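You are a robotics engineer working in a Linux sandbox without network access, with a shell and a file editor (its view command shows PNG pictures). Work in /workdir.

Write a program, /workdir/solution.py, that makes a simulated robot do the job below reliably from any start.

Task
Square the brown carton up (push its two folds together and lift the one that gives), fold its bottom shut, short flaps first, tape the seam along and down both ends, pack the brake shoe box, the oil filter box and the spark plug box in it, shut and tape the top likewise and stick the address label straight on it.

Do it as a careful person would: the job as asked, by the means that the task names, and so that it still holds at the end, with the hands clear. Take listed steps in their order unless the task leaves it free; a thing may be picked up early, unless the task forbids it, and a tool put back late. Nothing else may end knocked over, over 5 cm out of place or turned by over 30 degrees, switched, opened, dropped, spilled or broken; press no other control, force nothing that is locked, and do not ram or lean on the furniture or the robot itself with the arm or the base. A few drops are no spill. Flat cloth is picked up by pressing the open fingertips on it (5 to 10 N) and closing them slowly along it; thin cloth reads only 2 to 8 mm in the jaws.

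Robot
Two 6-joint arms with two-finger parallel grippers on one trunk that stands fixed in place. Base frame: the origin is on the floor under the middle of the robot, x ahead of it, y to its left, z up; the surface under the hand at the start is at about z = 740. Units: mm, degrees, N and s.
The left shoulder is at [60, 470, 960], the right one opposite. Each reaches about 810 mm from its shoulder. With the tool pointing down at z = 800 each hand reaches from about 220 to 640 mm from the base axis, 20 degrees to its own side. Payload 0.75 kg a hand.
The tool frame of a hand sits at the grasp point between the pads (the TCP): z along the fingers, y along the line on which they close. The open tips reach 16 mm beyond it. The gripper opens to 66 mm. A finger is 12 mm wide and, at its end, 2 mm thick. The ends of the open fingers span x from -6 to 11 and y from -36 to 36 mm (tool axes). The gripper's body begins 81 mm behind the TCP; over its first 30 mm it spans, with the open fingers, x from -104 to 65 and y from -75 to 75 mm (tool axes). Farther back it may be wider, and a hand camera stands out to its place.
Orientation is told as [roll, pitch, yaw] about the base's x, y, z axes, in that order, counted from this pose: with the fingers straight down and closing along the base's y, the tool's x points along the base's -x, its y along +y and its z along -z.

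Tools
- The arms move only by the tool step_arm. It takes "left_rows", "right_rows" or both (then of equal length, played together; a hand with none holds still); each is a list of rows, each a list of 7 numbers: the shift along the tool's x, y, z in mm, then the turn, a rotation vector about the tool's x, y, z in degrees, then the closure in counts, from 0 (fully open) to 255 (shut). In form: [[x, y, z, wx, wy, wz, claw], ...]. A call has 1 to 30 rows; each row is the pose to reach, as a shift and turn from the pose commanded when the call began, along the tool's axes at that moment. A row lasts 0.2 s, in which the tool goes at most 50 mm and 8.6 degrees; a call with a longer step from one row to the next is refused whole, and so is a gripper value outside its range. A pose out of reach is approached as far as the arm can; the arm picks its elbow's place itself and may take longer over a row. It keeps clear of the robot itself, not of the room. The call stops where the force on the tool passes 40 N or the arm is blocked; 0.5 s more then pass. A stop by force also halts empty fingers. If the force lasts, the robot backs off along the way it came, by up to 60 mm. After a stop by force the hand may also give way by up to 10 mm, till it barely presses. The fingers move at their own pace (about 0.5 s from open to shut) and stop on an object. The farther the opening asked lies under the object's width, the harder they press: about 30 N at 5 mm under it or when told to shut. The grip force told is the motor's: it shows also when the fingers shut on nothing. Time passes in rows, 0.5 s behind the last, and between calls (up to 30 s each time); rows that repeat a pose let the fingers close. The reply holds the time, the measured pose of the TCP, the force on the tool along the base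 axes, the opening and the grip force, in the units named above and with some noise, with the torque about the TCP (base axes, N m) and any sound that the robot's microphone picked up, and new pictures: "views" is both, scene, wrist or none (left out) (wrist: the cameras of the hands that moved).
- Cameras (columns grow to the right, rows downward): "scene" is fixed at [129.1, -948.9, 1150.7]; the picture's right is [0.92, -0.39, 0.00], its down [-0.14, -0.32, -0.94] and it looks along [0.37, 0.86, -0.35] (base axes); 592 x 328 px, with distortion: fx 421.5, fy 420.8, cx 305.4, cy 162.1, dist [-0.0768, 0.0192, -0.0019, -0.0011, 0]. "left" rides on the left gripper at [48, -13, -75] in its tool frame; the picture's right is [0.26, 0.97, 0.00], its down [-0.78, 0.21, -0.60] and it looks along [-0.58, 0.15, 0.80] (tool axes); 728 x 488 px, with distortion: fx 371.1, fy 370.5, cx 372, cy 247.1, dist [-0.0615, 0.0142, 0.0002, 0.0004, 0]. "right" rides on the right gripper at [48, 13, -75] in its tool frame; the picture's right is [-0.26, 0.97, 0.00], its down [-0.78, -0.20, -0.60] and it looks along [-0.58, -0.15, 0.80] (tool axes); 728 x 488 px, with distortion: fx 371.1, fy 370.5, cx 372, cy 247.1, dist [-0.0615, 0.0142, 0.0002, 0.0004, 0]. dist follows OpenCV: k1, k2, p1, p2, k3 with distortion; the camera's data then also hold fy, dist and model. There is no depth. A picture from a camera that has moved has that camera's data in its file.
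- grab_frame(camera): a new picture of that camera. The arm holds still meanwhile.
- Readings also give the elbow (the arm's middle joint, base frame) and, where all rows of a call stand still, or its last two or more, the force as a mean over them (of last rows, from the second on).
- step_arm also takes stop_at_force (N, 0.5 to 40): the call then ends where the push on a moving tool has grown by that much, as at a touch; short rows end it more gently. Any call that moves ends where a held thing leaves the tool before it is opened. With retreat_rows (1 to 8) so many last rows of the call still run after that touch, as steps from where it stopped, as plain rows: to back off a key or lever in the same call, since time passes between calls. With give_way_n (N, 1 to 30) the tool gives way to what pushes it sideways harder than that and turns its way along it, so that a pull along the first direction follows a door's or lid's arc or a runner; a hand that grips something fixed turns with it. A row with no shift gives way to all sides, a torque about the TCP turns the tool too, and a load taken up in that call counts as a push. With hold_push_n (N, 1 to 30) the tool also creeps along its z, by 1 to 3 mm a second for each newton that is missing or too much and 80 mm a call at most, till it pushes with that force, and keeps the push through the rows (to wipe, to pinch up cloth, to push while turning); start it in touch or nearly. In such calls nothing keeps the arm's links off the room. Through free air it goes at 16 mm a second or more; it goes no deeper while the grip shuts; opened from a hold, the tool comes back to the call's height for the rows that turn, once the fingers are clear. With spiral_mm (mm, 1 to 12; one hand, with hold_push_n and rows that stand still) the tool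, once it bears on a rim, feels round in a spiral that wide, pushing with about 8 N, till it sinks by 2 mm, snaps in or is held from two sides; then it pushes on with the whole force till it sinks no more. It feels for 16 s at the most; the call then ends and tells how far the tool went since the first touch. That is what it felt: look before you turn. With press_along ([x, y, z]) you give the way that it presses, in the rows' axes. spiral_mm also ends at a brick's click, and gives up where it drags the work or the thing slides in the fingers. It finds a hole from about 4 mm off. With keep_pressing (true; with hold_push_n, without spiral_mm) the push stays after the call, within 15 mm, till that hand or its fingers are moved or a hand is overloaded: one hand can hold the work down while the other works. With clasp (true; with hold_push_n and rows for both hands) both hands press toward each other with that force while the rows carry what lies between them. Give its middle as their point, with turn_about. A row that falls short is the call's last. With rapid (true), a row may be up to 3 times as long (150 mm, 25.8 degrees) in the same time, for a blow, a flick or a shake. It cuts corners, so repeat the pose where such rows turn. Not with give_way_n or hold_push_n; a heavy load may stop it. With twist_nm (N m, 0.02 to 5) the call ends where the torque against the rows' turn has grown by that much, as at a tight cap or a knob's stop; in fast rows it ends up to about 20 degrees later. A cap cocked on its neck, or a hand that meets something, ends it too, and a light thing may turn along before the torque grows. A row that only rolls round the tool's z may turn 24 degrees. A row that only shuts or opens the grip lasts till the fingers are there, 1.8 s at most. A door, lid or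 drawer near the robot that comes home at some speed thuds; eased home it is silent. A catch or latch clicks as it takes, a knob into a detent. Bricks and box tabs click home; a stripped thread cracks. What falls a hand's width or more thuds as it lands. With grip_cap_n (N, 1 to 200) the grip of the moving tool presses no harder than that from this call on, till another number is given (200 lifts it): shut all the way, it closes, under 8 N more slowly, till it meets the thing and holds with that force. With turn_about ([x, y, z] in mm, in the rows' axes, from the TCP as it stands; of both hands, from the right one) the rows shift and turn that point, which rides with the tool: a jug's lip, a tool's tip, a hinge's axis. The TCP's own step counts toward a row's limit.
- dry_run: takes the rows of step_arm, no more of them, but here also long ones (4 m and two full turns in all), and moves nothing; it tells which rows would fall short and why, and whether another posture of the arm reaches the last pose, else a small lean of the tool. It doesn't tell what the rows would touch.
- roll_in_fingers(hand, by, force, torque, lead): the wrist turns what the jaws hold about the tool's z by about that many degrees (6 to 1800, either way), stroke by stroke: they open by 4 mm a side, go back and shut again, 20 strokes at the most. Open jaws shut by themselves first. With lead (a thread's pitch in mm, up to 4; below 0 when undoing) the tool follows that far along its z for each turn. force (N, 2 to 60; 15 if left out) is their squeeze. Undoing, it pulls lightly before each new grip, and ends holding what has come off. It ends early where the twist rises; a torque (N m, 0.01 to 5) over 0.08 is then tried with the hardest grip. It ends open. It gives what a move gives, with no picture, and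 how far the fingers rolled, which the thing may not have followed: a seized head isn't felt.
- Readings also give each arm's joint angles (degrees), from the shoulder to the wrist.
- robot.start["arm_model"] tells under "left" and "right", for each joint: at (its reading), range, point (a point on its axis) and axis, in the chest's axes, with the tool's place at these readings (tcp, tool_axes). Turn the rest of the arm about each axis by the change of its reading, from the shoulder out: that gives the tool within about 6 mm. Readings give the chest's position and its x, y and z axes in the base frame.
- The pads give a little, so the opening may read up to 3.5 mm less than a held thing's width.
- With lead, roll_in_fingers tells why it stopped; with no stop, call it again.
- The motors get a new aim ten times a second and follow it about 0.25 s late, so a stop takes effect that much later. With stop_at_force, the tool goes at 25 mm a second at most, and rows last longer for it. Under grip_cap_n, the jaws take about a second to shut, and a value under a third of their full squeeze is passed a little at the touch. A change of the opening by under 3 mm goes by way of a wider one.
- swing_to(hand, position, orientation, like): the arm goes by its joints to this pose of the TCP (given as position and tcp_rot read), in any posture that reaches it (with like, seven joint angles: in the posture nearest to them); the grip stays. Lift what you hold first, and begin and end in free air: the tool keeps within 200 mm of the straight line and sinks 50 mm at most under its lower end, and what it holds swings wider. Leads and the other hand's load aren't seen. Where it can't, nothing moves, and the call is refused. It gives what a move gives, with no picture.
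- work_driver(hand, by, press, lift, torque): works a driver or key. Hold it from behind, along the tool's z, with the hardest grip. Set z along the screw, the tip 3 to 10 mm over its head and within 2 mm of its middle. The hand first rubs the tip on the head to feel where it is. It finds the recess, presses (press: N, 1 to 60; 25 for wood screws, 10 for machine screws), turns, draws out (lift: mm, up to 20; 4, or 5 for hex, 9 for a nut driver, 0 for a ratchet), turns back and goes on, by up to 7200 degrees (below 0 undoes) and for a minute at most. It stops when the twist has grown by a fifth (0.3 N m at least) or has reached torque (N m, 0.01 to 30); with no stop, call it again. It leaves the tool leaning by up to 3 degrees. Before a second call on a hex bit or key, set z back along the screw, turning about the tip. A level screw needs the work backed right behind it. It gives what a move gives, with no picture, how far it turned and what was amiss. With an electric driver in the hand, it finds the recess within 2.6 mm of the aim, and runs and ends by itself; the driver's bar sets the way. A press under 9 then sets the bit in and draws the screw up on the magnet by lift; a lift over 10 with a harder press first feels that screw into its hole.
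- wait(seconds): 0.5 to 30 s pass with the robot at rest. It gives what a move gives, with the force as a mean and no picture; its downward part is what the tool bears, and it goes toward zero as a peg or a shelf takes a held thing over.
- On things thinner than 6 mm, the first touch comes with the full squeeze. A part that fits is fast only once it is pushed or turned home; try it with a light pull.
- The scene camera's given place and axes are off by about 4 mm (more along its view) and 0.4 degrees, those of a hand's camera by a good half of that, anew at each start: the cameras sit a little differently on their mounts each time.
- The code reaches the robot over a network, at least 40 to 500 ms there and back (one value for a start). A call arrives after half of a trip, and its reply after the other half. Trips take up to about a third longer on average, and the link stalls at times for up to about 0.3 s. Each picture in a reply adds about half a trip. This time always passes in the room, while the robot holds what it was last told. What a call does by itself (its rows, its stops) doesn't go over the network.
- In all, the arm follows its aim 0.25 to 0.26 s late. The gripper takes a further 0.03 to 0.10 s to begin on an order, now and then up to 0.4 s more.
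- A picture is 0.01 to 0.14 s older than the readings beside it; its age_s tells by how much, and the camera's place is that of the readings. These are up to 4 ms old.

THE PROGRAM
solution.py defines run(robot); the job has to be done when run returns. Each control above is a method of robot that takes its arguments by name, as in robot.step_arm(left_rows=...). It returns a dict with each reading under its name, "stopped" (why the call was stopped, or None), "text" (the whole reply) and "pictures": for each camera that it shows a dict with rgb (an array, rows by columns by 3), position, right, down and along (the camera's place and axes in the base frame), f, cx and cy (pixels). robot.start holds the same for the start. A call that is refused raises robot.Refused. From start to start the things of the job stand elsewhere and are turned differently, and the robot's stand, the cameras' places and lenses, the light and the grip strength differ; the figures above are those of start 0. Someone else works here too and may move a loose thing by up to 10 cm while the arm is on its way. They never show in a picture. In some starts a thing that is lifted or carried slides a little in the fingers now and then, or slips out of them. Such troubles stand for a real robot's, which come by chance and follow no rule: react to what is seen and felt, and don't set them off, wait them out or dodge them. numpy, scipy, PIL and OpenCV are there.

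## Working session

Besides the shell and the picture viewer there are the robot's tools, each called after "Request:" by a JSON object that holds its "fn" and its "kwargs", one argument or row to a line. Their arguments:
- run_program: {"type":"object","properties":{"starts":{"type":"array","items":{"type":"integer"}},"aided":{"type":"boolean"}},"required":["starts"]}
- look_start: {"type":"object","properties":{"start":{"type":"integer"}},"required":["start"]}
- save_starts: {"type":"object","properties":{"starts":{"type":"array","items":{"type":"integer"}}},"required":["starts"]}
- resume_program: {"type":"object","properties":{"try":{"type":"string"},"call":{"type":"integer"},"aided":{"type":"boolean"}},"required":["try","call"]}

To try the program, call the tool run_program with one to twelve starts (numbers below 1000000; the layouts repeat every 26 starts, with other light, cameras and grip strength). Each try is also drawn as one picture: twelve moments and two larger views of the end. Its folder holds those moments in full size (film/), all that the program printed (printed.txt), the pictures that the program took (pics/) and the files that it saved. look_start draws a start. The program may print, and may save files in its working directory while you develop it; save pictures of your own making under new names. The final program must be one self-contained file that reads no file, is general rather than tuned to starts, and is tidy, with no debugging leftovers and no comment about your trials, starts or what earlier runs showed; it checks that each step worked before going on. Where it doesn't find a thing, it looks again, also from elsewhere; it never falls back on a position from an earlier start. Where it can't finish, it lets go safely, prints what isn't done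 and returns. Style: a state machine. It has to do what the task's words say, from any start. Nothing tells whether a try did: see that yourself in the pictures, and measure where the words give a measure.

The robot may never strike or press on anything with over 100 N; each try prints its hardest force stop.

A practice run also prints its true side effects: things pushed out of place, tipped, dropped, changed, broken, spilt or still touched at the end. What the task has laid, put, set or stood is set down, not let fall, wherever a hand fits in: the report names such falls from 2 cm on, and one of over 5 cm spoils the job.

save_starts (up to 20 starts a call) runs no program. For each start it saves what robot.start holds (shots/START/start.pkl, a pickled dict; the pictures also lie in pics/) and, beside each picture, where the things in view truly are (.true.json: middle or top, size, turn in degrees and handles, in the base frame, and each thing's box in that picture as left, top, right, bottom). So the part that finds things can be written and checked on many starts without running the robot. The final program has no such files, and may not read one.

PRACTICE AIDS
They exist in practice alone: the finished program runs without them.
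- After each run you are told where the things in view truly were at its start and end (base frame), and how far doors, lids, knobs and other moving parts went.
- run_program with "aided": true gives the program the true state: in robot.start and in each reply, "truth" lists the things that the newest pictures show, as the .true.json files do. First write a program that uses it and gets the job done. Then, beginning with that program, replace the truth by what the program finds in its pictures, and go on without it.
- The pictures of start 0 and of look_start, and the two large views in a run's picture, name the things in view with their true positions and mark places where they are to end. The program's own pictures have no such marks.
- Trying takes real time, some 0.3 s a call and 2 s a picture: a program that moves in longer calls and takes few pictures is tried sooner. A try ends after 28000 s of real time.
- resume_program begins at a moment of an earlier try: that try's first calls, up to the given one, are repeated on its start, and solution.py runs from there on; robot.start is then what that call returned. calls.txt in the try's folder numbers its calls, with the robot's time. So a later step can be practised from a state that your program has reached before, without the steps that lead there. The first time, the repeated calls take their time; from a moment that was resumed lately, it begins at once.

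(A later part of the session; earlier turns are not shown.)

```bash
cd /workdir; sed -n 370,731p fin/job.py
```

```text
        things[GUN_NAME], things['label feeder'] = find_gun(views)[0], find_feeder(views)[0]
        for name, box in BOXES.items():
            things[name] = find_box(views, box, (), [(things[GUN_NAME].T[:3, 3], 200)])[0]
        need(self.eyes.calibrate(views, things, (20, 12, 8, 5, 3, 3), 7) > 0.55, 'the pictures do not agree')
        self.carton = Carton(things.pop('carton').T).over_table()
        self.things, self.edges = things, find_table(views)
        things[LABEL_NAME] = JUTTING_LABEL.at(things['label feeder'].T)
        things['leaflet'] = find_leaflet(views) or LEAFLET.at(pose((590, -200, TABLE)))
        for name in (GUN_NAME, 'label feeder', *BOXES):
            if locate(views, things[name])[1].support < 0.4:
                self.search(name)
        self.gun_home = self.gun_left = things[GUN_NAME].T
        return self.make_room

    def make_room(self):
        """Boxes that lie where the carton or the hands will be are set aside."""
        fold = apply(self.carton.T, (-235, 0, 0))[:2]
        zones = [(TAPING_SPOT, 175), (PACKING_SPOT, 165), (fold, 105), (SQUARING_SPOT + (0, 235), 105)]

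        def freedom(points):
            return np.min([np.linalg.norm(points[..., :2] - middle, axis=-1) - radius for middle, radius in zones], 0)

        for name, box in BOXES.items():
            if freedom(apply(self.things[name].T, footprints(box, [0], [0], [0], np.eye(4))[2])).min() < 0:
                places, costs, rim = self.free_places(name, range(150, 451, 20), (360, 280))
                keep = freedom(rim).min(1) > 10
                self.move_box(name, places[keep], costs[keep])
                return self.make_room
        return self.square

    def square(self):
        for good_enough in (30, 45, 60, 90):
            if self.carton.shear > 15 or not self.drag_flat(good_enough):
                break
        plan = self.planner().square(self.carton, self.squeeze)
        self.approach(plan)
        self.body.play(plan, 1, 1, speed=6)
        if self.carton.shear < 15:
            self.feel_table(plan)
        self.body.play(plan, 1, 2, speed=5)
        flat = self.span()
        self.body.play(plan, 3, 4, speed=5, hold=3)
        self.body.play(plan, 5, 5, speed=5)
        if self.carton.shear < 10 and flat - self.span() < 6:
            self.body.move({hand: run.poses[3] for hand, run in plan.items()}, {hand: run.pushes[5] for hand, run in plan.items()})
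            self.body.move({hand: run.poses[0] for hand, run in plan.items()}, dict.fromkeys(HANDS, NO_PUSH))
            self.squeeze = min(self.squeeze + 3, 27)
            raise Trouble('the carton has not opened')
        self.body.play(plan, 6, 14, speed=7, hold=5)
        self.body.play(plan, 15, 19, speed=8)
        self.carton = Carton(pose(self.carton.wall('front')[:3, 3], rz(self.carton.yaw)) @ pose(75 * EZ), 86).over_table()
        self.glance()
        need(self.carton.shear > 76, 'the carton has not stayed square')
        return self.stand

    def span(self):
        """The distance between the fingertips of the two hands."""
        return np.linalg.norm(np.subtract(*(apply(arm.actual, (-1.5, 0, 15)) for arm in self.arm.values())))

    def drag_flat(self, good_enough):
        """Draws the flat carton toward a better place for squaring it up; tells whether there was one."""
        planner = self.planner()
        now = cost_of(planner.square(self.carton)) + abs(self.carton.yaw + 93) / 2
        if now < good_enough:
            return False
        goal = self.best_spot(self.carton, [planner.square], SQUARING_SPOT, (-93, -87, -99))
        goal = goal.moved(*goal.T[:2, 3], -93 + wrap(goal.yaw + 93, 180))
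        if now < cost_of(planner.square(goal)) + 15:
            return False
        here, turn = self.carton.T[:2, 3], wrap(goal.yaw - self.carton.yaw)
        legs = [(*(here + far * (goal.T[:2, 3] - here)), share * turn, hands) for far, share, hands in
                ((1, 1, HANDS), (1, 0.5, HANDS), (0.5, 0.5, HANDS), (0.5, 0.25, HANDS), (1, 0, ['right']), (0.5, 0, ['right']))]
        plan, leg = next(((plan, leg) for leg in legs for plan in [planner.drag(self.carton, *leg)] if plan), (None, None))
        self.approach(plan)
        count = len(plan['right'].poses)
        self.body.play(plan, 1, 1, speed=4, hold=2)
        self.body.play(plan, 2, count - 2, speed=7)
        self.body.catch_up(*plan)
        self.carton = self.carton.moved(leg[0], leg[1], self.carton.yaw + leg[2])
        self.body.move(press=dict.fromkeys(plan, NO_PUSH))
        self.body.play(plan, count - 1, count - 1)
        self.glance()
        return True

    def tacked(self, end):
        """Whether the long flaps stay down."""
        return min(self.carton.flaps[side, end] for side in LONG_SIDES) > 80

    def strip_start(self, carton, end):
        """Where the next strip begins: a little before the first bare place that it can cover."""
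        bare = self.bare[end] * (seam(carton)[:3, 0] @ carton.T[:3, 0])
        return float(np.clip(min(bare[bare > -25], default=100) - 35, -55, 45))

    def taping(self, end):
        """The steps that the next strip of tape takes, the cheapest to plan first."""
        with_gun, planner = self.planner(GUN_NAME, *self.packed), self.planner(*self.packed)
        return [lambda k: with_gun.tape(k.folded(SIDES, end, 90), self.strip_start(k, end), self.hold),
                lambda k: with_gun.brace(k.folded(SIDES, end, 90)),
                planner.hold if self.tacked(end) else lambda k: planner.long_flaps(k.folded(SHORT_SIDES, end, 88), end)]

    def shutting(self, end):
        return self.taping(end) + [lambda k: self.planner(*self.packed).short_flaps(k, end)]

    def stand(self):
        if self.carton.T[2, 1] > -0.9:
            self.tip_over(BOTTOM, self.shutting(BOTTOM), TAPING_SPOT, TAPING_YAWS)
        return self.fold_short

    def fold_short(self):
        end = self.end
        self.arrange(self.shutting(end), TAPING_SPOT, TAPING_YAWS)
        plan = self.planner(*self.packed).short_flaps(self.carton, end)
        self.approach(plan)
        self.body.play(plan, 1, 7, speed=7)
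        self.carton = self.carton.folded(SHORT_SIDES, end, 88)
        with contextlib.suppress(Stopped):
            self.body.play(plan, 8, 8, widths=dict.fromkeys(HANDS, 17), speed=7, hold=2)
        pinched = max(arm.width for arm in self.arm.values()) < 30
        with contextlib.suppress(Stopped):
            self.body.move({h: run.poses[7] for h, run in plan.items()}, dict.fromkeys(HANDS, NO_PUSH), dict.fromkeys(HANDS, OPEN), speed=7)
        self.body.move({h: [run.poses[6], raised(run.poses[6], 30)] for h, run in plan.items()}, dict.fromkeys(HANDS, NO_PUSH), speed=10)
        self.glance()
        need(pinched, 'a short flap has not been folded far enough')
        return self.fold_long

    def fold_long(self):
        end = self.end
        self.arrange(self.taping(end), TAPING_SPOT, TAPING_YAWS)
        plan = self.planner(*self.packed).long_flaps(self.carton.folded(SHORT_SIDES, end, 88), end)
        self.approach(plan)
        self.body.play(plan, 1, 4, speed=6)
        if max(arm.lag() @ -unit(arm.press) for arm in self.arm.values()) > 22:
            self.fails(self.fold_long, 'a short flap stands in the way')
            self.let_go()
            self.glance()
            return self.fold_short
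        self.body.play(plan, 5, 7, speed=6)
        self.carton = self.carton.folded(SIDES, end, 90)
        need(max(arm.lag()[2] for arm in self.arm.values()) < 12, 'the long flaps do not lie flat')
        self.lift_off('right', 60)
        self.glance()
        return self.tape

    def tape(self):
        """One strip, from the top over the edge that faces the right hand and down that wall."""
        end = self.end
        if not self.arm['left'].press.any():
            self.arrange(self.taping(end), TAPING_SPOT, TAPING_YAWS)
            plan = self.planner(*self.packed).hold(self.carton)
            self.approach(plan)
            self.body.play(plan, 1, 2, speed=5)
        face, first = seam(self.carton), self.strip_start(self.carton, end)
        stages = strip(first)

        def roll(stage, play=None, braced=False, **how):
            """Plays a stage; the gun's play in the fingers changes to `play` on the way."""
            poses, pushes = [], []
            plays = np.linspace(self.hold[4], self.hold[4] if play is None else play, len(stages[stage]))
            for (x, z, lean, down, inward), self.hold[4] in zip(stages[stage], plays):
                poses.append(gun_on(face, x, z, lean) @ inv(gun_in_hand(self.hold)))
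                pushes.append(-down * EZ - inward * face[:3, 0])
            against = {'left': [-push - 0.3 * np.linalg.norm(push) * EZ for push in pushes]} if braced else {}
            self.body.move({'right': poses}, {'right': pushes, **against}, **how)

        self.take_gun()
        need(self.planner(*self.packed).tape(self.carton, first, self.hold), 'the tape gun does not reach the seam as it hangs')
        self.carry_gun(gun_on(face, *stages['hover'][0][:3]))
        hanging = self.hold[4]
        roll('land', PLAY_ON_TOP, speed=4, turn=2)
        for stage in ('along', 'to the edge'):
            self.see_gun()
            roll(stage, speed=4)
        roll('over', hanging, speed=4, turn=2)
        self.see_gun()
        roll('round', speed=3)
        self.lift_off('left')
        brace = self.planner(*self.packed).brace(self.carton)
        self.begin(brace)
        self.body.play(brace, 1, 1, speed=5)
        roll('against', PLAY_ON_WALL, True, speed=3, turn=2)
        self.see_gun()
        roll('down', braced=True, speed=3)
        roll('cut', braced=True, speed=4, turn=2)
        self.body.move(press=dict.fromkeys(HANDS, NO_PUSH))
        roll('away', speed=6)
        self.body.play(brace, 0, 0)
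        self.lay_gun()
        return self.check_tape

    def check_tape(self):
        end, near = self.end, self.carton.facing('right', SHORT_SIDES)
        self.carton, *guesses = (self.carton.folded(LONG_SIDES, end, angle) for angle in (44, 90, 10))
        views = self.glance(seam(self.carton)[:3, :3] @ vec(70, 0, 20), guesses)
        if not self.tacked(end):
            return self.fold_long
        face = seam(self.carton)
        ahead = round(face[:3, 0] @ self.carton.T[:3, 0])
        self.bare[end] = self.bare[end][~tape_at(views, face, np.outer(ahead * self.bare[end], EX))]
        if tape_at(views, face, vec(113.5, 0, 0) - np.outer((12, 20, 28, 36), EZ)).all() and not (ahead * self.bare[end] > -25).any():
            self.taped_walls[end].add(near)
        else:
            self.fails(self.tape, 'the strip of tape is not complete')
            return self.tape
        if len(self.bare[end]):
            self.taped_walls[end] = {near}
        return self.turn if len(self.taped_walls[end]) == 1 else self.flip if end == BOTTOM else self.label

    def turn(self):
        """Half a turn brings the other end of the seam round to the right hand."""
        done = self.taped_walls[self.end]
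        if self.carton.facing('right', SHORT_SIDES) in done or abs(wrap(self.carton.yaw - TAPING_YAWS[0], 180)) > 40:
            yaw = TAPING_YAWS[0] + 180 * ('right' in done)
            self.slide_to(self.best_spot(self.carton.moved(*self.carton.T[:2, 3], yaw), self.taping(self.end), TAPING_SPOT, TAPING_YAWS))
            return self.turn
        return self.tape

    def packing(self):
        planner = self.planner(*self.packed)
        return [planner.reach_inside, planner.spread]

    def flip(self):
        if self.carton.T[2, 1] < 0.9:
            self.tip_over(TOP, self.packing(), PACKING_SPOT, (-100, -90, -110))
        return self.spread

    def spread(self):
        self.arrange(self.packing(), PACKING_SPOT, (-100, -90, -110))
        plan = self.planner(*self.packed).spread(self.carton)
        self.approach(plan)
        self.body.play(plan, 1, 6, speed=6, hold=2)
        self.body.play(plan, 7, 9)
        self.carton = self.carton.folded(LONG_SIDES, TOP, -32)
        self.glance()
        need(max(self.carton.flaps[side, TOP] for side in LONG_SIDES) < -18, 'the long flaps have not stayed apart')
        return self.pack

    def pack(self):
        for name in BOXES:
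            box = self.thing(name)
            rim = apply(inv(seam(self.carton)) @ box.T, footprints(box, [0], [0], [0], np.eye(4))[2])
            if name not in self.packed or room_in_carton(rim, box.T[2, 3] + box.size[2])[1].min() < -4:
                others = [self.thing(mate) for mate in self.packed if mate != name]
                self.move_box(name, *places_in(self.carton, name, box, others))
                return self.pack
        return self.fold_short

    def labelling(self, carton):
        """The best way to fetch the label and lay it on one half of the top: its runs, the hand, the grip and the place."""
        planner, best = self.planner(LABEL_NAME, *self.packed), None
        for grip, hand in itertools.product(itertools.product((0, -15, 15, -30, 30), (1, -1)), HANDS):
            pinch = planner.pinch_label(hand, self.things['label feeder'].T @ LABEL, grip, carton)
            for side in (-29, 29) if pinch and pinch.cost < cost_of(best and best[0]) else ():
                place = seam(carton) @ pose(0 * EX, rz(180 * (hand == 'right'))) @ pose((-20, side, 0))
                lay = planner.lay_label(hand, place, grip, carton)
                if lay and cost_of({**lay, 'pinch': pinch}) < cost_of(best and best[0]):
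                    best = ({**lay, 'pinch': pinch}, hand, grip, place)
        return best

    def label(self):
        self.arrange([lambda k: (self.labelling(k) or [None])[0]], TAPING_SPOT - (0, 40), (-100, -90, -110, -80))
        feeder = self.things['label feeder']
        views = self.views_of(apply(feeder.T @ LABEL, (-30, 0, 0)), ['left'], (220, 280, 340), {'left': vec(-0.5, 0.3, 0.8)})
        feeder, fit = locate(views[:1], feeder, solids(self.carton.blocks()))
        if fit.support > 0.35:
            self.things['label feeder'] = feeder
        plan, hand, grip, place = need(self.labelling(self.carton), 'the label is out of reach')
        pinch, mate, arm = {hand: plan['pinch']}, other(hand), self.arm[hand]
        self.begin(pinch)
        self.body.play(pinch, 1, 1)
        self.body.settle(hand)
        self.body.play(pinch, 2, 2, speed=4)
        self.body.grip(hand, SHUT)
        self.body.play(pinch, 3, 5, speed=5)
        self.things.pop(LABEL_NAME, None)
        arm.holds, arm.held = LABEL_NAME, [part((-35, 42), (-30, 30), (15, 110))]
        bring, press = {hand: plan[hand]}, {mate: plan[mate]}
        self.begin(bring)
        self.body.play(bring, 1, 1, speed=5)
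        arm.empty()
        self.body.grip(hand, 12)
        self.body.travel(mate, plan[mate].q[1], self.blocks() + self.carton.blocks(), SHUT)
        self.body.settle(mate)
        self.body.play(press, 2, 3, speed=5)
        self.body.play(bring, 3, 5, speed=4)
        self.body.play(press, 4, 5)
        self.body.travel(hand, PARK, self.blocks() + self.carton.blocks())
        for x in (-42, 45):
            dab = self.planner().dab(mate, apply(place, (x, 0, 0)), self.carton)
            self.begin(dab)
            self.body.play(dab, 1, 4, speed=5)
        views = self.glance()
        stuck, fit = locate(views[:-1], STUCK_LABEL.at(place), (), 30, range(-20, 21, 5), 5)
        need(fit.support > 0.5, 'the label is not to be seen on the carton')
        return self.finish

    def finish(self):
        off, turned = apart(self.things[GUN_NAME].T, self.gun_home)
        if off > 35 or turned > 20:
            self.fails(self.finish, 'the tape gun is not at its place')
            self.take_gun()
            self.lay_gun()
            return self.finish
        self.park()

    def let_go(self):
        """Ends all pushes, draws the hands back and puts down what they hold."""
        right = self.arm['right']
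        dropped = right.holds == GUN_NAME and right.width < 14
        for arm in self.arm.values():
            if arm.holds != GUN_NAME or dropped:
                arm.empty()
        if dropped:
            self.things[GUN_NAME] = GUN.at(self.gun_home)
        self.body.move(press=dict.fromkeys(HANDS, NO_PUSH))
        for hand, arm in self.arm.items():
            with contextlib.suppress(Trouble):
                if not arm.holds and arm.width > 5:
                    self.body.grip(hand, min(arm.width + 12, OPEN))
                self.body.move({hand: [raised(arm.goal, 6) @ pose(-8 * EZ), raised(arm.goal, 45) @ pose(-20 * EZ)]})
        if dropped:
            self.leave_gun()
        elif right.holds:
            self.see_gun((8, 0.6, 5, 10, 5))
            self.lay_gun()

    def fails(self, state, why):
        """Counts a state's troubles; too many end the job."""
        print(f'{state.__name__}: {why}')
        self.troubles[state.__name__] += 1

    def recover(self, state):
        """After trouble the hands let go and the carton is looked at; gives the state to go on with."""
        for _ in range(3):
            try:
                self.let_go()
                break
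            except Trouble as why:
                print(f'letting go: {why}')
        if state in (self.fold_long, self.tape):
            return self.check_tape
        with contextlib.suppress(Trouble):
            if self.carton:
                self.glance()
        return state

    def run(self, state):
        while state and self.troubles[state.__name__] < PATIENCE:
            try:
                state = self.enter(state)
            except Trouble as why:
                self.fails(state, why)
                state = self.recover(state)
        if state:
            print(f'Not done: {state.__name__} and what follows it.')

    def enter(self, state):
        return state()


def run(robot):
    job = Job(robot)
    job.run(job.survey)
```

```bash
cd /workdir; cat fin/way.py
```

```text
def tip_at(at, z, y, point=TIP):
    """The tool pose with the fingers along z, closing along y, and the tool's `point` at `at`."""
    R = aim(z, y)
    return pose(at - R @ point, R)


def leaning(R, about_x=(0,), about_y=(0,)):
    return np.array([R @ rx(a) @ ry(b) for a in about_x for b in about_y])


def one_finger(R, toward, width):
    """In tool axes, the tip of the finger that lies more `toward` a direction."""
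    side = np.sign(R[:, :, 1] @ toward)
    return TIP - EZ + np.outer(side * (width / 2 + 1), EY)


def path_of(carton, x, y, turn, steps):
    """The carton at even steps of a shift to (x, y) and a turn."""
    return [carton.moved(*(carton.T[:2, 3] + s * (vec(x, y) - carton.T[:2, 3])), carton.yaw + s * turn)
            for s in np.linspace(0, 1, steps + 1)]


def seam(carton):
    """Frame in the middle of the carton's upper face: x along the seam toward the right hand's side, z up."""
    near = carton.wall(carton.facing('right', SHORT_SIDES))
    return pose(carton.T[:3, 3] + 52.3 * EZ, rz(heading(near[:3, 2])))


def gun_on(face, x, z, lean=64.0):
    """The gun's frame with its roller at (x, z) of the seam's frame and its handle leaning ahead."""
    return face @ pose((x, 0, z), aim(EY, -EX) @ rz(lean)) @ pose(-ROLLER)


def gun_tipped(home, pitch, height, short):
    """The gun tipped up about its nose, which is `short` of its place on the table as long as the gun stands steeply."""
    return home @ pose((150 - short * min(pitch / 30, 1), 0, height), ry(pitch)) @ pose((-150, 0, 0))


def label_grip(label, x, z, grip):
    """The tool pose with the fingertips x from the label's near end and z over it; `grip` is the hand's yaw and way up."""
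    return label @ tip_at(vec(x - LABEL_LENGTH / 2, 0, z), rz(grip[0]) @ ry(25) @ EX, grip[1] * EZ)


def tippings(carton, end, via, goal, height=14.0):
    """Paths just over the table that bring one end of the carton up at `via` and go on to `goal` (x, y and turn of each)."""
    axis = EX if abs(carton.T[2, 0]) < 0.5 else EZ
    for angle in (-90, 90, -180, 180):
        if end * (carton.T[:3, :3] @ expm(angle * axis))[2, 1] > 0.9:
            stops = np.array([(*carton.T[:2, 3], 0, 0), (*via, 0), (*via, angle), (*goal, angle)])
            moments = [stops[0]]
            for a, b in zip(stops, stops[1:]):
                moments += list(np.linspace(a, b, 1 + math.ceil(np.abs((b - a) / (40, 40, 15, 15)).max()))[1:])
            path = [carton.but(pose((x, y, 0), rz(turn) @ carton.T[:3, :3] @ expm(roll * axis))) for x, y, turn, roll in moments]
            yield [carton, *[k.over_table(height) for k in path], path[-1].over_table(2)]


GRIPPED_AT, USUAL_HOLD, HANGING, STRADDLE, HOLD_AT = -82.0, vec(-97, 0, 27, 83, -3.5), 84.0, 30.0, -90.0

# The gun has play in the fingers: these are its angles when it is pressed on the top and against the wall.
PLAY_ON_TOP, PLAY_ON_WALL = 3.5, -6.5


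def strip(first):
    """The stages of a strip of tape: the roller's x and z in the seam's frame, the gun's lean, the push down and inward."""
    cut = [(113 + max(12, -26.6 * math.sin(math.radians(lean - 70.2))), -52, lean, 0, 3) for lean in (54, 46, 40, 34, 26)]
    return {'hover': [(first, 45, 64, 0, 0)], 'land': [(first, 13, 64, 0, 0), (first, 13, 64, 6, 0)],
            'along': [(max(first + 10, 65), 13, 64, 6, 0)], 'to the edge': [(106, 13, 64, 6, 0)],
            'over': [(106, 18, 64, 0, 0), (137, 14, 64, 0, 0)], 'round': [(137, -6, 64, 0, 0), (128, -6, 64, 0, 0)],
            'against': [(125, -6, 64, 0, 2.5), (125, -9, 64, 0, 6)], 'down': [(125, -9, 64, 0, 6), (125, -52, 64, 0, 6)], 'cut': cut,
            'away': [(cut[-1][0], -52, 26, 0, 0), (160, -52, 26, 0, 0), (200, 80, 26, 0, 0)]}


class Planner:
    """Finds the hands' runs for the steps of the job, round the boxes in `blocks`; each plan is None if there is none."""

    def __init__(self, arms, blocks):
        self.arm, self.blocks = arms, blocks

    def together(self, **keys):
        plan, beside = {}, None
        for hand in keys:
            plan[hand] = beside = choose(self.arm[hand], keys[hand], beside=beside)
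            if not beside:
                return None
        return plan

    def passes(self, cartons, margin=8.0):
        need = min(margin, cartons[0].gap(self.blocks) - 1)
        return all(carton.gap(self.blocks) >= need for carton in cartons[1:])

    def viewpoint(self, hand, target, side, ranges, spread=35.0):
        """The hand's camera looks at the target from about that side."""
        along = (AXES @ CAMERA[hand][:3, :3] @ rx(14))[:, :, 2]
        off = np.degrees(np.arccos(np.clip(along @ -unit(side), -1, 1)))
        near = off < spread
        poses = [poses_at(target - far * along[near], AXES[near], CAMERA[hand][:3, 3]) for far in ranges]
        cost = np.add.outer(np.arange(len(ranges)), 6 * (off[near] / spread) ** 2).ravel()
        return choose(self.arm[hand], [Key(np.concatenate(poses), self.blocks, cost, OPEN, False)])

    def drag(self, carton, x, y, turn, hands=HANDS):
        """Fingertips pressed on the flat carton draw it over the table."""
        path = path_of(carton, x, y, turn, 2 + int(abs(turn) / 15))
        if not self.passes(path):
            return None
        spots = [vec(a, b, 0) for a, b in ((-135, 0), (-100, 100), (-100, -100), (0, 110))]
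        spot = max(spots, key=lambda p: unit(p) @ path[len(path) // 2].T[1, :3]) if len(hands) == 2 else 0 * EX
        keys = {}
        for hand in hands:
            at = [apply(k.T, (spot if hand == 'left' else -spot) + 6 * EZ) for k in path]
            pull = 4 * unit(at[-1] - at[0] + 1e-6) - 7 * EZ
            keys[hand] = [pointing(at[0] + 30 * EZ, self.blocks, -EZ, 50, touch=False), pointing(at[0], self.blocks, -EZ, 50, push=-7 * EZ),
                          *[pointing(p, self.blocks, -EZ, 50, push=pull) for p in at[1:]],
                          pointing(at[-1] + 30 * EZ, self.blocks, -EZ, 50, touch=False)]
        return self.together(**keys)

    def square(self, carton, squeeze=20.0):
        """The folds are pushed together, the right one is lifted, and the creases are bent on till the tube stays square.

        The left fingertips lie on the table and bear low on their fold; the right fingers overhang theirs.
        """
        C = pose((*carton.wall('front')[:2, 3], TABLE), rz(carton.yaw))

        def left(outward=0.0, height=0.0, push=0.0, tipped=0.0):
            return vec(110 - outward, 0, 2.4 + height) + ry(tipped) @ vec(-221, 0, 0), 45 + tipped / 4, push

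        def right(angle, outward=0.0, height=0.0, push=0.0, tilt=0.0):
            return vec(113.5 + outward, 0, height - 3.5) + ry(-angle) @ vec(150, 0, 0), tilt + np.interp(angle, (18, 54), (9, 0)), push

        pushes = ((2, squeeze), (9, squeeze), (18, squeeze), (30, 4), (42, 3), (54, 2), (66, 2), (79, 1.5), (92, 1.5))
        pairs = [(left(14, 28), right(carton.shear, 14, 28)), (left(9), right(carton.shear, 9))]
        pairs += [(left(push=push), right(max(angle, carton.shear), push=push if carton.shear < 20 else 2)) for angle, push in pushes]
        pairs += [(left(push=push, tipped=tipped), right(92, 0, -tipped / 10, push, tipped / 2.3)) for tipped, push in
                  ((12, 1.5), (24, 1.5), (36, 1.5), (46, 1.5), (28, 0), (12, 0), (0, 0))]
        pairs += [(left(22, 4), right(92, 30, tilt=10)), (left(36, 45), right(92, 50, 35, tilt=20))]
        opened = [carton.but(C @ pose(vec(0, 0, 3.5) + ry(-shear) @ vec(75, 0, 0)), shear) for shear in (30, 60, 90)]
        if min(k.gap(self.blocks) for k in opened) < 9:
            return None

        def keys(hand, y, way):
            for at, tilt, push in (pair[hand == 'right'] for pair in pairs):
                if hand == 'left':
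                    T, width = tip_at(at + y * EY, ry(-tilt) @ -EZ, way * EX, TIP + 2 * way * EY), SHUT
                else:
                    T, width, push = tip_at(at + y * EY, ry(tilt) @ -EZ, -EY, vec(-1.5, 0, 15)), OPEN - 2 * abs(y), -push
                yield Key(C @ T, self.blocks, abs(y) / 150, width, push=push * C[:3, 0])

        plans = [{hand: min((choose(self.arm[hand], list(keys(hand, y, way))) for way in ways), key=cost_of)
                  for hand, ways in zip(HANDS, ((1, -1), (1,)))} for y in (0, -22, 22)]
        return min((plan for plan in plans if all(plan.values())), key=cost_of, default=None)

    def carry(self, path):
        """The carton is clasped between the open hands and goes through these poses."""
        if not self.passes(path):
            return None
        sides = SHORT_SIDES if abs(path[0].T[2, 0]) < 0.5 else LONG_SIDES
        tilts = np.arange(-48, 49, 6)
        slant = np.tile(np.abs(np.sin(np.radians(tilts))), 2)
        best = None
        for line in (0, 1):
            def key(carton, side, off, push=0.0):
                wall = carton.wall(side)
                R = np.concatenate([leaning(aim(-wall[:3, 2], way * wall[:3, line]), about_y=tilts) for way in (1, -1)])
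                poses = poses_at(wall[:3, 3] + np.outer(1.5 + off + 5 * slant, wall[:3, 2]), R, TIP)
                return Key(poses, self.blocks + carton.blocks(), 3 * slant ** 2, OPEN, off < 5, -push * wall[:3, 2])

            keys = {}
            for hand in HANDS:
                side = path[0].facing(hand, sides)
                keys[hand] = [key(path[0], side, 22), key(path[0], side, 0), *[key(k, side, 0, 6) for k in path],
                              key(path[-1], side, 0), key(path[-1], side, 22)]
            best = min(best, self.together(**keys), key=cost_of)
        return best

    def slide(self, carton, x, y, turn):
        """Two fingertips on opposite walls move the standing carton over the table."""
        path = path_of(carton, x, y, turn, 1 + int(max(abs(turn) / 15, np.linalg.norm(vec(x, y) - carton.T[:2, 3]) / 40)))
        if not self.passes(path):
            return None

        def key(k, side, off, push=0.0):
            at, out = k.wall(side)[:3, 3] + 10 * EZ, k.wall(side)[:3, 2]
            return pointing(at + (1.5 + off) * out, self.blocks + k.blocks(), -out - 0.5 * EZ, touch=off < 5, push=-push * out)

        keys = {}
        for hand in HANDS:
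            side = carton.moved(x, y, carton.yaw + turn / 2).facing(hand)
            keys[hand] = [key(carton, side, 20), key(carton, side, 2), *[key(k, side, 2, 4.5) for k in path],
                          key(path[-1], side, 2), key(path[-1], side, 20)]
        return self.together(**keys)

    def short_flaps(self, carton, end):
        """Each open hand folds a short flap in with one finger and pinches it against its wall, so that it stays down."""
        keys = {}
        for hand in HANDS:
            side = carton.facing(hand, SHORT_SIDES)
            wall, upright = carton.wall(side), carton.flap(side, end, 0)
            R = np.concatenate([leaning(aim(-EZ, way * wall[:3, 2]), way * np.arange(0, 25, 6), range(-24, 25, 6)) for way in (1, -1)])

            def key(at, blocks, width=OPEN, straight=0, **more):
                poses = [poses_at(at + x * wall[:3, 0], R, one_finger(R, -wall[:3, 2], width)) for x in (-12, 0, 12)]
                cost = np.tile(straight * (R[:, :, 2] @ wall[:3, 2] / 0.2) ** 2, 3)
                return Key(np.concatenate(poses), self.blocks + blocks, cost, width, **more)

            def rest(angle):
                return carton.folded(SHORT_SIDES, end, angle).blocks((side, end))

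            first = carton.flap(side, end, min(carton.flaps[side, end], 0))
            keys[hand] = [key(apply(first, (0, 54, 22)), carton.blocks(), touch=False), key(apply(first, (0, 54, 2.5)), rest(0))]
            for angle in (15, 35, 55, 75, 95):
                flap = carton.flap(side, end, angle)
                keys[hand].append(key(apply(flap, (0, 54, 2.5)), rest(angle), push=-3.5 * flap[:3, 2]))
            long_parts = carton.blocks()[:6]
            keys[hand] += [key(apply(upright, (0, -34, -52)), rest(125), straight=2, push=-2 * EZ),
                           key(apply(upright, (0, -36, -16)), long_parts, 17, 4, push=-2 * EZ)]
        return self.together(**keys)

    def holding(self, carton, height, push=0.0):
        """The left fingertips astride the seam at its far end, leaving room for the gun."""
        face = seam(carton)
        R = np.concatenate([rz(yaw) @ leaning(aim(-EZ, way * face[:3, 1]), about_y=range(-50, 51, 10)) for way in (1, -1) for yaw in (-12, 0, 12)])
        poses = poses_at(apply(face, (HOLD_AT, 0, height + 1)), R, TIP - EZ)
        blocks = self.blocks + carton.blocks() + GUN.at(gun_on(face, -55, 13)).blocks()
        return Key(poses, blocks, (R[:, :, 2] @ face[:3, 0] - 0.5) ** 2 * 8, STRADDLE, push=-push * EZ)

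    def long_flaps(self, carton, end):
        """The hands fold the long flaps, the right one first; the left ends with a fingertip on each."""
        face, keys = seam(carton), {}
        sides = {hand: carton.facing(hand, LONG_SIDES) for hand in HANDS}
        angles = {hand: np.linspace(carton.flaps[sides[hand], end] - 3, 90, count) for hand, count in zip(HANDS, (7, 6))}
        angles['right'] = np.append(angles['right'], 90)
        stages = [carton.but(flaps={(sides[hand], end): angles[hand][i] for hand in HANDS}) for i in range(7)]

        def key(hand, stage, off, push=0.0):
            aside = np.interp(stage.flaps[sides['left'], end], (35, 75), (0, 55)) * (hand == 'right')
            flap, out = stage.flap(sides[hand], end), carton.wall(sides[hand])[:3, 2]
            blocks = self.blocks + (stage.blocks() if off > 5 else stage.blocks((sides[hand], end)))
            at = apply(flap, (0, 61, 1.5 + off)) + (HOLD_AT + aside) * face[:3, 0]
            how = dict(touch=off < 5, push=-push * flap[:3, 2])
            if hand == 'right':
                return pointing(at, blocks, -flap[:3, 2] - EZ - 0.6 * out - 0.6 * face[:3, 0], **how)
            rolls = np.linspace(0, min(90 - stage.flaps[sides[hand], end], 80), 6)
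            R = np.concatenate([leaning(aim(-flap[:3, 2], way * flap[:3, 1]), way * rolls, range(-50, 51, 10)) for way in (1, -1)])
            if off > 5:
                at = at - 12 * flap[:3, 2] - 30 * R[:, :, 2]
            return Key(poses_at(at, R, one_finger(R, -flap[:3, 1], STRADDLE)), blocks, width=STRADDLE, **how)

        for hand in HANDS:
            keys[hand] = [key(hand, stages[0], 20), key(hand, stages[0], 1), *[key(hand, stage, 1, 4.5) for stage in stages[1:]]]
        keys['left'][-1] = self.holding(stages[-1], 0, 5)
        return self.together(**keys)

    def hold(self, carton):
        return self.together(left=[self.holding(carton, 25), self.holding(carton, 0), self.holding(carton, 0, 5)])

    def brace(self, carton):
        """The left fingertips against the far wall."""
        face = seam(carton)
        return self.together(left=[pointing(apply(face, (-113.5 - off, 0, -27)), self.blocks + carton.blocks(), face[:3, 0] - EZ, touch=off < 5)
                                   for off in (25, 1)])

    def spread(self, carton):
        """The long top flaps are bent outward, to make room for the hand."""
        keys = {}
        for hand, along in zip(HANDS, (-1, 1)):
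            side, ahead = carton.facing(hand, LONG_SIDES), along * seam(carton)[:3, 0]

            def key(angle, off, push=0.0, height=0.0):
                stage = carton.folded(LONG_SIDES, TOP, angle)
                flap = stage.flap(side, TOP)
                at = apply(flap, (0, 58, -1.5 - off)) - 5 * ahead + height * EZ
                return pointing(at, self.blocks + stage.blocks((side, TOP)), -EZ - 0.9 * ahead, 35, push=push * flap[:3, 2])

            first = max(carton.flaps[long, TOP] for long in LONG_SIDES)
            keys[hand] = [key(first, 16, height=50), key(first, 16), key(first, 1),
                          *[key(angle, 1, 5) for angle in np.linspace(first, -75, 5)[1:]], key(-45, 1), key(-25, 10), key(-25, 10, height=70)]
        return self.together(**keys)

    def tape(self, carton, first, hold):
        keys = [Key(gun_on(seam(carton), x, z, lean) @ inv(gun_in_hand(np.append(hold[:4], play))), self.blocks + carton.blocks(), width=22, touch=False)
                for x, z, lean, down, inward in sum(strip(first).values(), [])
                for play in [PLAY_ON_TOP if down else PLAY_ON_WALL if inward else hold[4]]]
        return self.together(right=keys)

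    def carry_gun(self, goal, hold, blocks=()):
        """The hanging gun goes to a pose by an even turn, which keeps its weight from twisting it in the fingers."""
        arm, grip = self.arm['right'], inv(gun_in_hand(hold))
        held = [ball for T, half in GUN.at(inv(grip)).blocks() for ball in balls((-half, half), T)]
        shifts = np.array(list(itertools.product((-80, -40, 0, 40), (-60, 0, 60), (-40, 0, 40, 80, 120))))
        keys = []
        for s in np.linspace(0, 1, 7)[1:]:
            T, bulge = blend(arm.goal, goal @ grip, s), math.sin(math.pi * s)
            keys.append(Key([pose(bulge * shift) @ T for shift in shifts], self.blocks + list(blocks),
                            (((shifts - 40 * EZ) / 60) ** 2).sum(1), 22, False, held=held if s < 1 else ()))
        return choose(arm, keys, arm.q)

    def pick_gun(self, home):
        """The handle is gripped from above and drawn up, the nose staying on the table till the gun hangs."""
        stages = ((0, 100, 0), (0, 29, 0), (30, 150, 10), (60, 273, 20), (80, 353, 28))
        return choose(self.arm['right'], [Key(home @ pose((GRIPPED_AT + ahead, HANDLE_MIDDLE[1], z), ry(-tilt) @ DOWN), self.blocks, width=54, touch=False)
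                                          for ahead, z, tilt in stages])

    def lay_gun(self, home, hold, short, start=None):
        """The gun's nose is set on the table and its handle lowered."""
        def key(pitch, height):
            slipped = vec(*hold[:3], min(hold[3], pitch * max(hold[3] / HANGING, 1.17)), 0)
            return Key(gun_tipped(home, pitch, height, short) @ inv(gun_in_hand(slipped)), self.blocks, width=22, touch=False)

        return choose(self.arm['right'], [*[key(HANGING, height) for height in (40, 10, 0)], *[key(pitch, 0) for pitch in np.linspace(70, 0, 8)]], start)

    def pinch_label(self, hand, label, grip, carton):
        return choose(self.arm[hand], [Key(label_grip(label, x, z, grip), self.blocks + carton.blocks(), (grip[0] / 20) ** 2, 26)
                                       for x, z in ((-40, 12), (-15, 0), (17, 0), (18, 20), (22, 50), (22, 100))])

    def lay_label(self, hand, place, grip, carton):
        """One hand brings the label and slides out from under it while the other presses it on."""
        blocks, ahead = self.blocks + carton.blocks(), place[:3, 0]
        sunk = self.blocks + carton.over_table(-14).blocks()
        bring = [Key(label_grip(place, x, z, grip), sunk, width=12) for x, z in ((17, 100), (17, 6), (17, 6), (-10, 5), (-50, 5), (-70, 60))]
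        press = [pointing(apply(place, (15, 0, z)), blocks, -EZ - ahead, 40, touch=z < 5, push=-push * EZ)
                 for z, push in ((60, 0), (30, 0), (1, 0), (1, 8), (1, 0), (30, 0))]
        return self.together(**{hand: bring, other(hand): press})

    def dab(self, hand, at, carton):
        return self.together(**{hand: [pointing(at + z * EZ, self.blocks + carton.blocks(), -EZ, 50, touch=z < 5, push=-push * EZ)
                                       for z, push in ((25, 0), (1, 0), (1, 8), (1, 0), (25, 0))]})

    def reach_inside(self, carton):
        """Whether the left hand gets down to all of the carton's floor."""
        face, plan = seam(carton), {}
        R = np.concatenate([leaning(aim(-EZ, way * face[:3, 0]), about_y=range(-20, 21, 10)) for way in (1, -1)])
        for spot in itertools.product((-36, 36), (-35, 35)):
            plan[spot] = choose(self.arm['left'], [Key(poses_at(apply(face, (*spot, z)), R, TIP), self.blocks, width=OPEN) for z in (50, -85)])
        return plan if all(plan.values()) else None

    def shift_box(self, hand, box, places, costs, carton):
        """The grip on a box and the place for it that go best together: their cost, and runs to pick it up and set it down."""
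        arm, blocks, best = self.arm[hand], self.blocks + carton.blocks(), (math.inf, None, None)

        def rise(T):
            return 130 if carton.contains(T[:3, 3]) else 70

        width, rolls = min(box.size[1] + 18, OPEN), (0, -6, 6, -12, 12)
        places = np.concatenate([places @ pose(box.size[1] / 2 * abs(math.radians(roll)) * EZ, rx(roll)) for roll in rolls])
        costs = np.concatenate([costs + (roll / 7) ** 2 for roll in rolls])
        frames = [box.T @ pose(0 * EX, rz(turn)) for turn in ((0, 90) if box.size[0] == box.size[1] else (0,))]
        for pitch, frame, yaw in itertools.product((0, -10, 10, -20, 20, -30, 30), frames, (0, 180)):
            R = rz(yaw) @ DOWN @ ry(pitch)
            grip = pose((box.size[2] - min(18, box.size[2] - 8)) * EZ - R @ TIP, R)
            pick = choose(arm, [Key(raised(frame @ grip, s * rise(frame)), blocks, (pitch / 25) ** 2, width, False) for s in (1, 0, 1)])
            if not pick or pick.cost > best[0]:
                continue
            _, poses, cost = Key(places @ grip, blocks, costs, box.size[1] + 8, False).options(arm)
            for T, spent in zip(poses[:6], cost):
                put = choose(arm, [Key(raised(T, s * rise(T)), blocks, width=box.size[1] + 8, touch=False) for s in (1, 0.5, 0)])
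                if put and pick.cost + put.cost + spent < best[0]:
                    best = (pick.cost + put.cost + spent, pick, put)
        return best


def footprints(box, xs, ys, yaws, frame):
    """Frames for a box on a grid in a frame, and points round its foot in each."""
    local = np.array([pose((x, y, 0), rz(yaw)) for yaw in yaws for x in xs for y in ys])
    rim = np.array([(a, b, 0.3) for a in np.linspace(-0.5, 0.5, 7) for b in (-0.5, 0, 0.5)]) * box.size
    return frame @ local, local[:, :2, 3], rim @ local[:, :3, :3].transpose(0, 2, 1) + local[:, None, :3, 3]


# Where each box goes: along and across the carton, and whether it lies on the first box.
PACKING = {'brake shoe box': (35, 0, False), 'oil filter box': (28, 8, False), 'spark plug box': (23, 0, True)}
FLOOR = 7.0


def room_in_carton(rim, top):
    """How far a box's rim, in the seam's frame, is from the long walls and from where the short flaps sweep."""
    swept = math.sqrt(max(FLAP ** 2 - (TABLE + FLOOR + 95 - top) ** 2, 0))
    return 75.5 - np.abs(rim[..., 1]).max(-1), LONG / 2 - swept - np.abs(rim[..., 0]).max(-1)


def places_in(carton, name, box, packed):
    """Where a box can go in the carton, on its floor or on a box that is large enough, and what each place costs."""
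    face, found = seam(carton), []
    for under in [None] + [mate for mate in packed if min(mate.size[:2] - box.size[:2]) > 10]:
        level = under.T[2, 3] + under.size[2] if under else TABLE + FLOOR
        frame = raised(face, level + 3 - face[2, 3])
        places, at, rim = footprints(box, range(-60, 61, 2), range(-45, 46, 5), range(0, 180, 30), frame)
        side, ends = room_in_carton(rim, level + box.size[2])
        keep = (side > 4) & (ends > 2)
        points = apply(frame, rim[keep])
        gap = distances(points, [b for mate in packed if mate is not under for b in mate.blocks()], 20, -np.inf).min(1)
        if under:
            gap = np.minimum(gap, 8 + (under.size[:2] / 2 - np.abs(apply(inv(under.T), points)[..., :2])).min((1, 2)))
        *best, stacked = PACKING[name]
        cost = np.linalg.norm((np.abs(at[keep]) - best) * (1.5, 0.2), axis=1) + (np.maximum(12 - np.minimum(gap, side[keep]), 0) / 3) ** 2
        found.append((places[keep][gap > 4], cost[gap > 4] + 20 * (stacked != bool(under))))
    return [np.concatenate(part) for part in zip(*found)]
```

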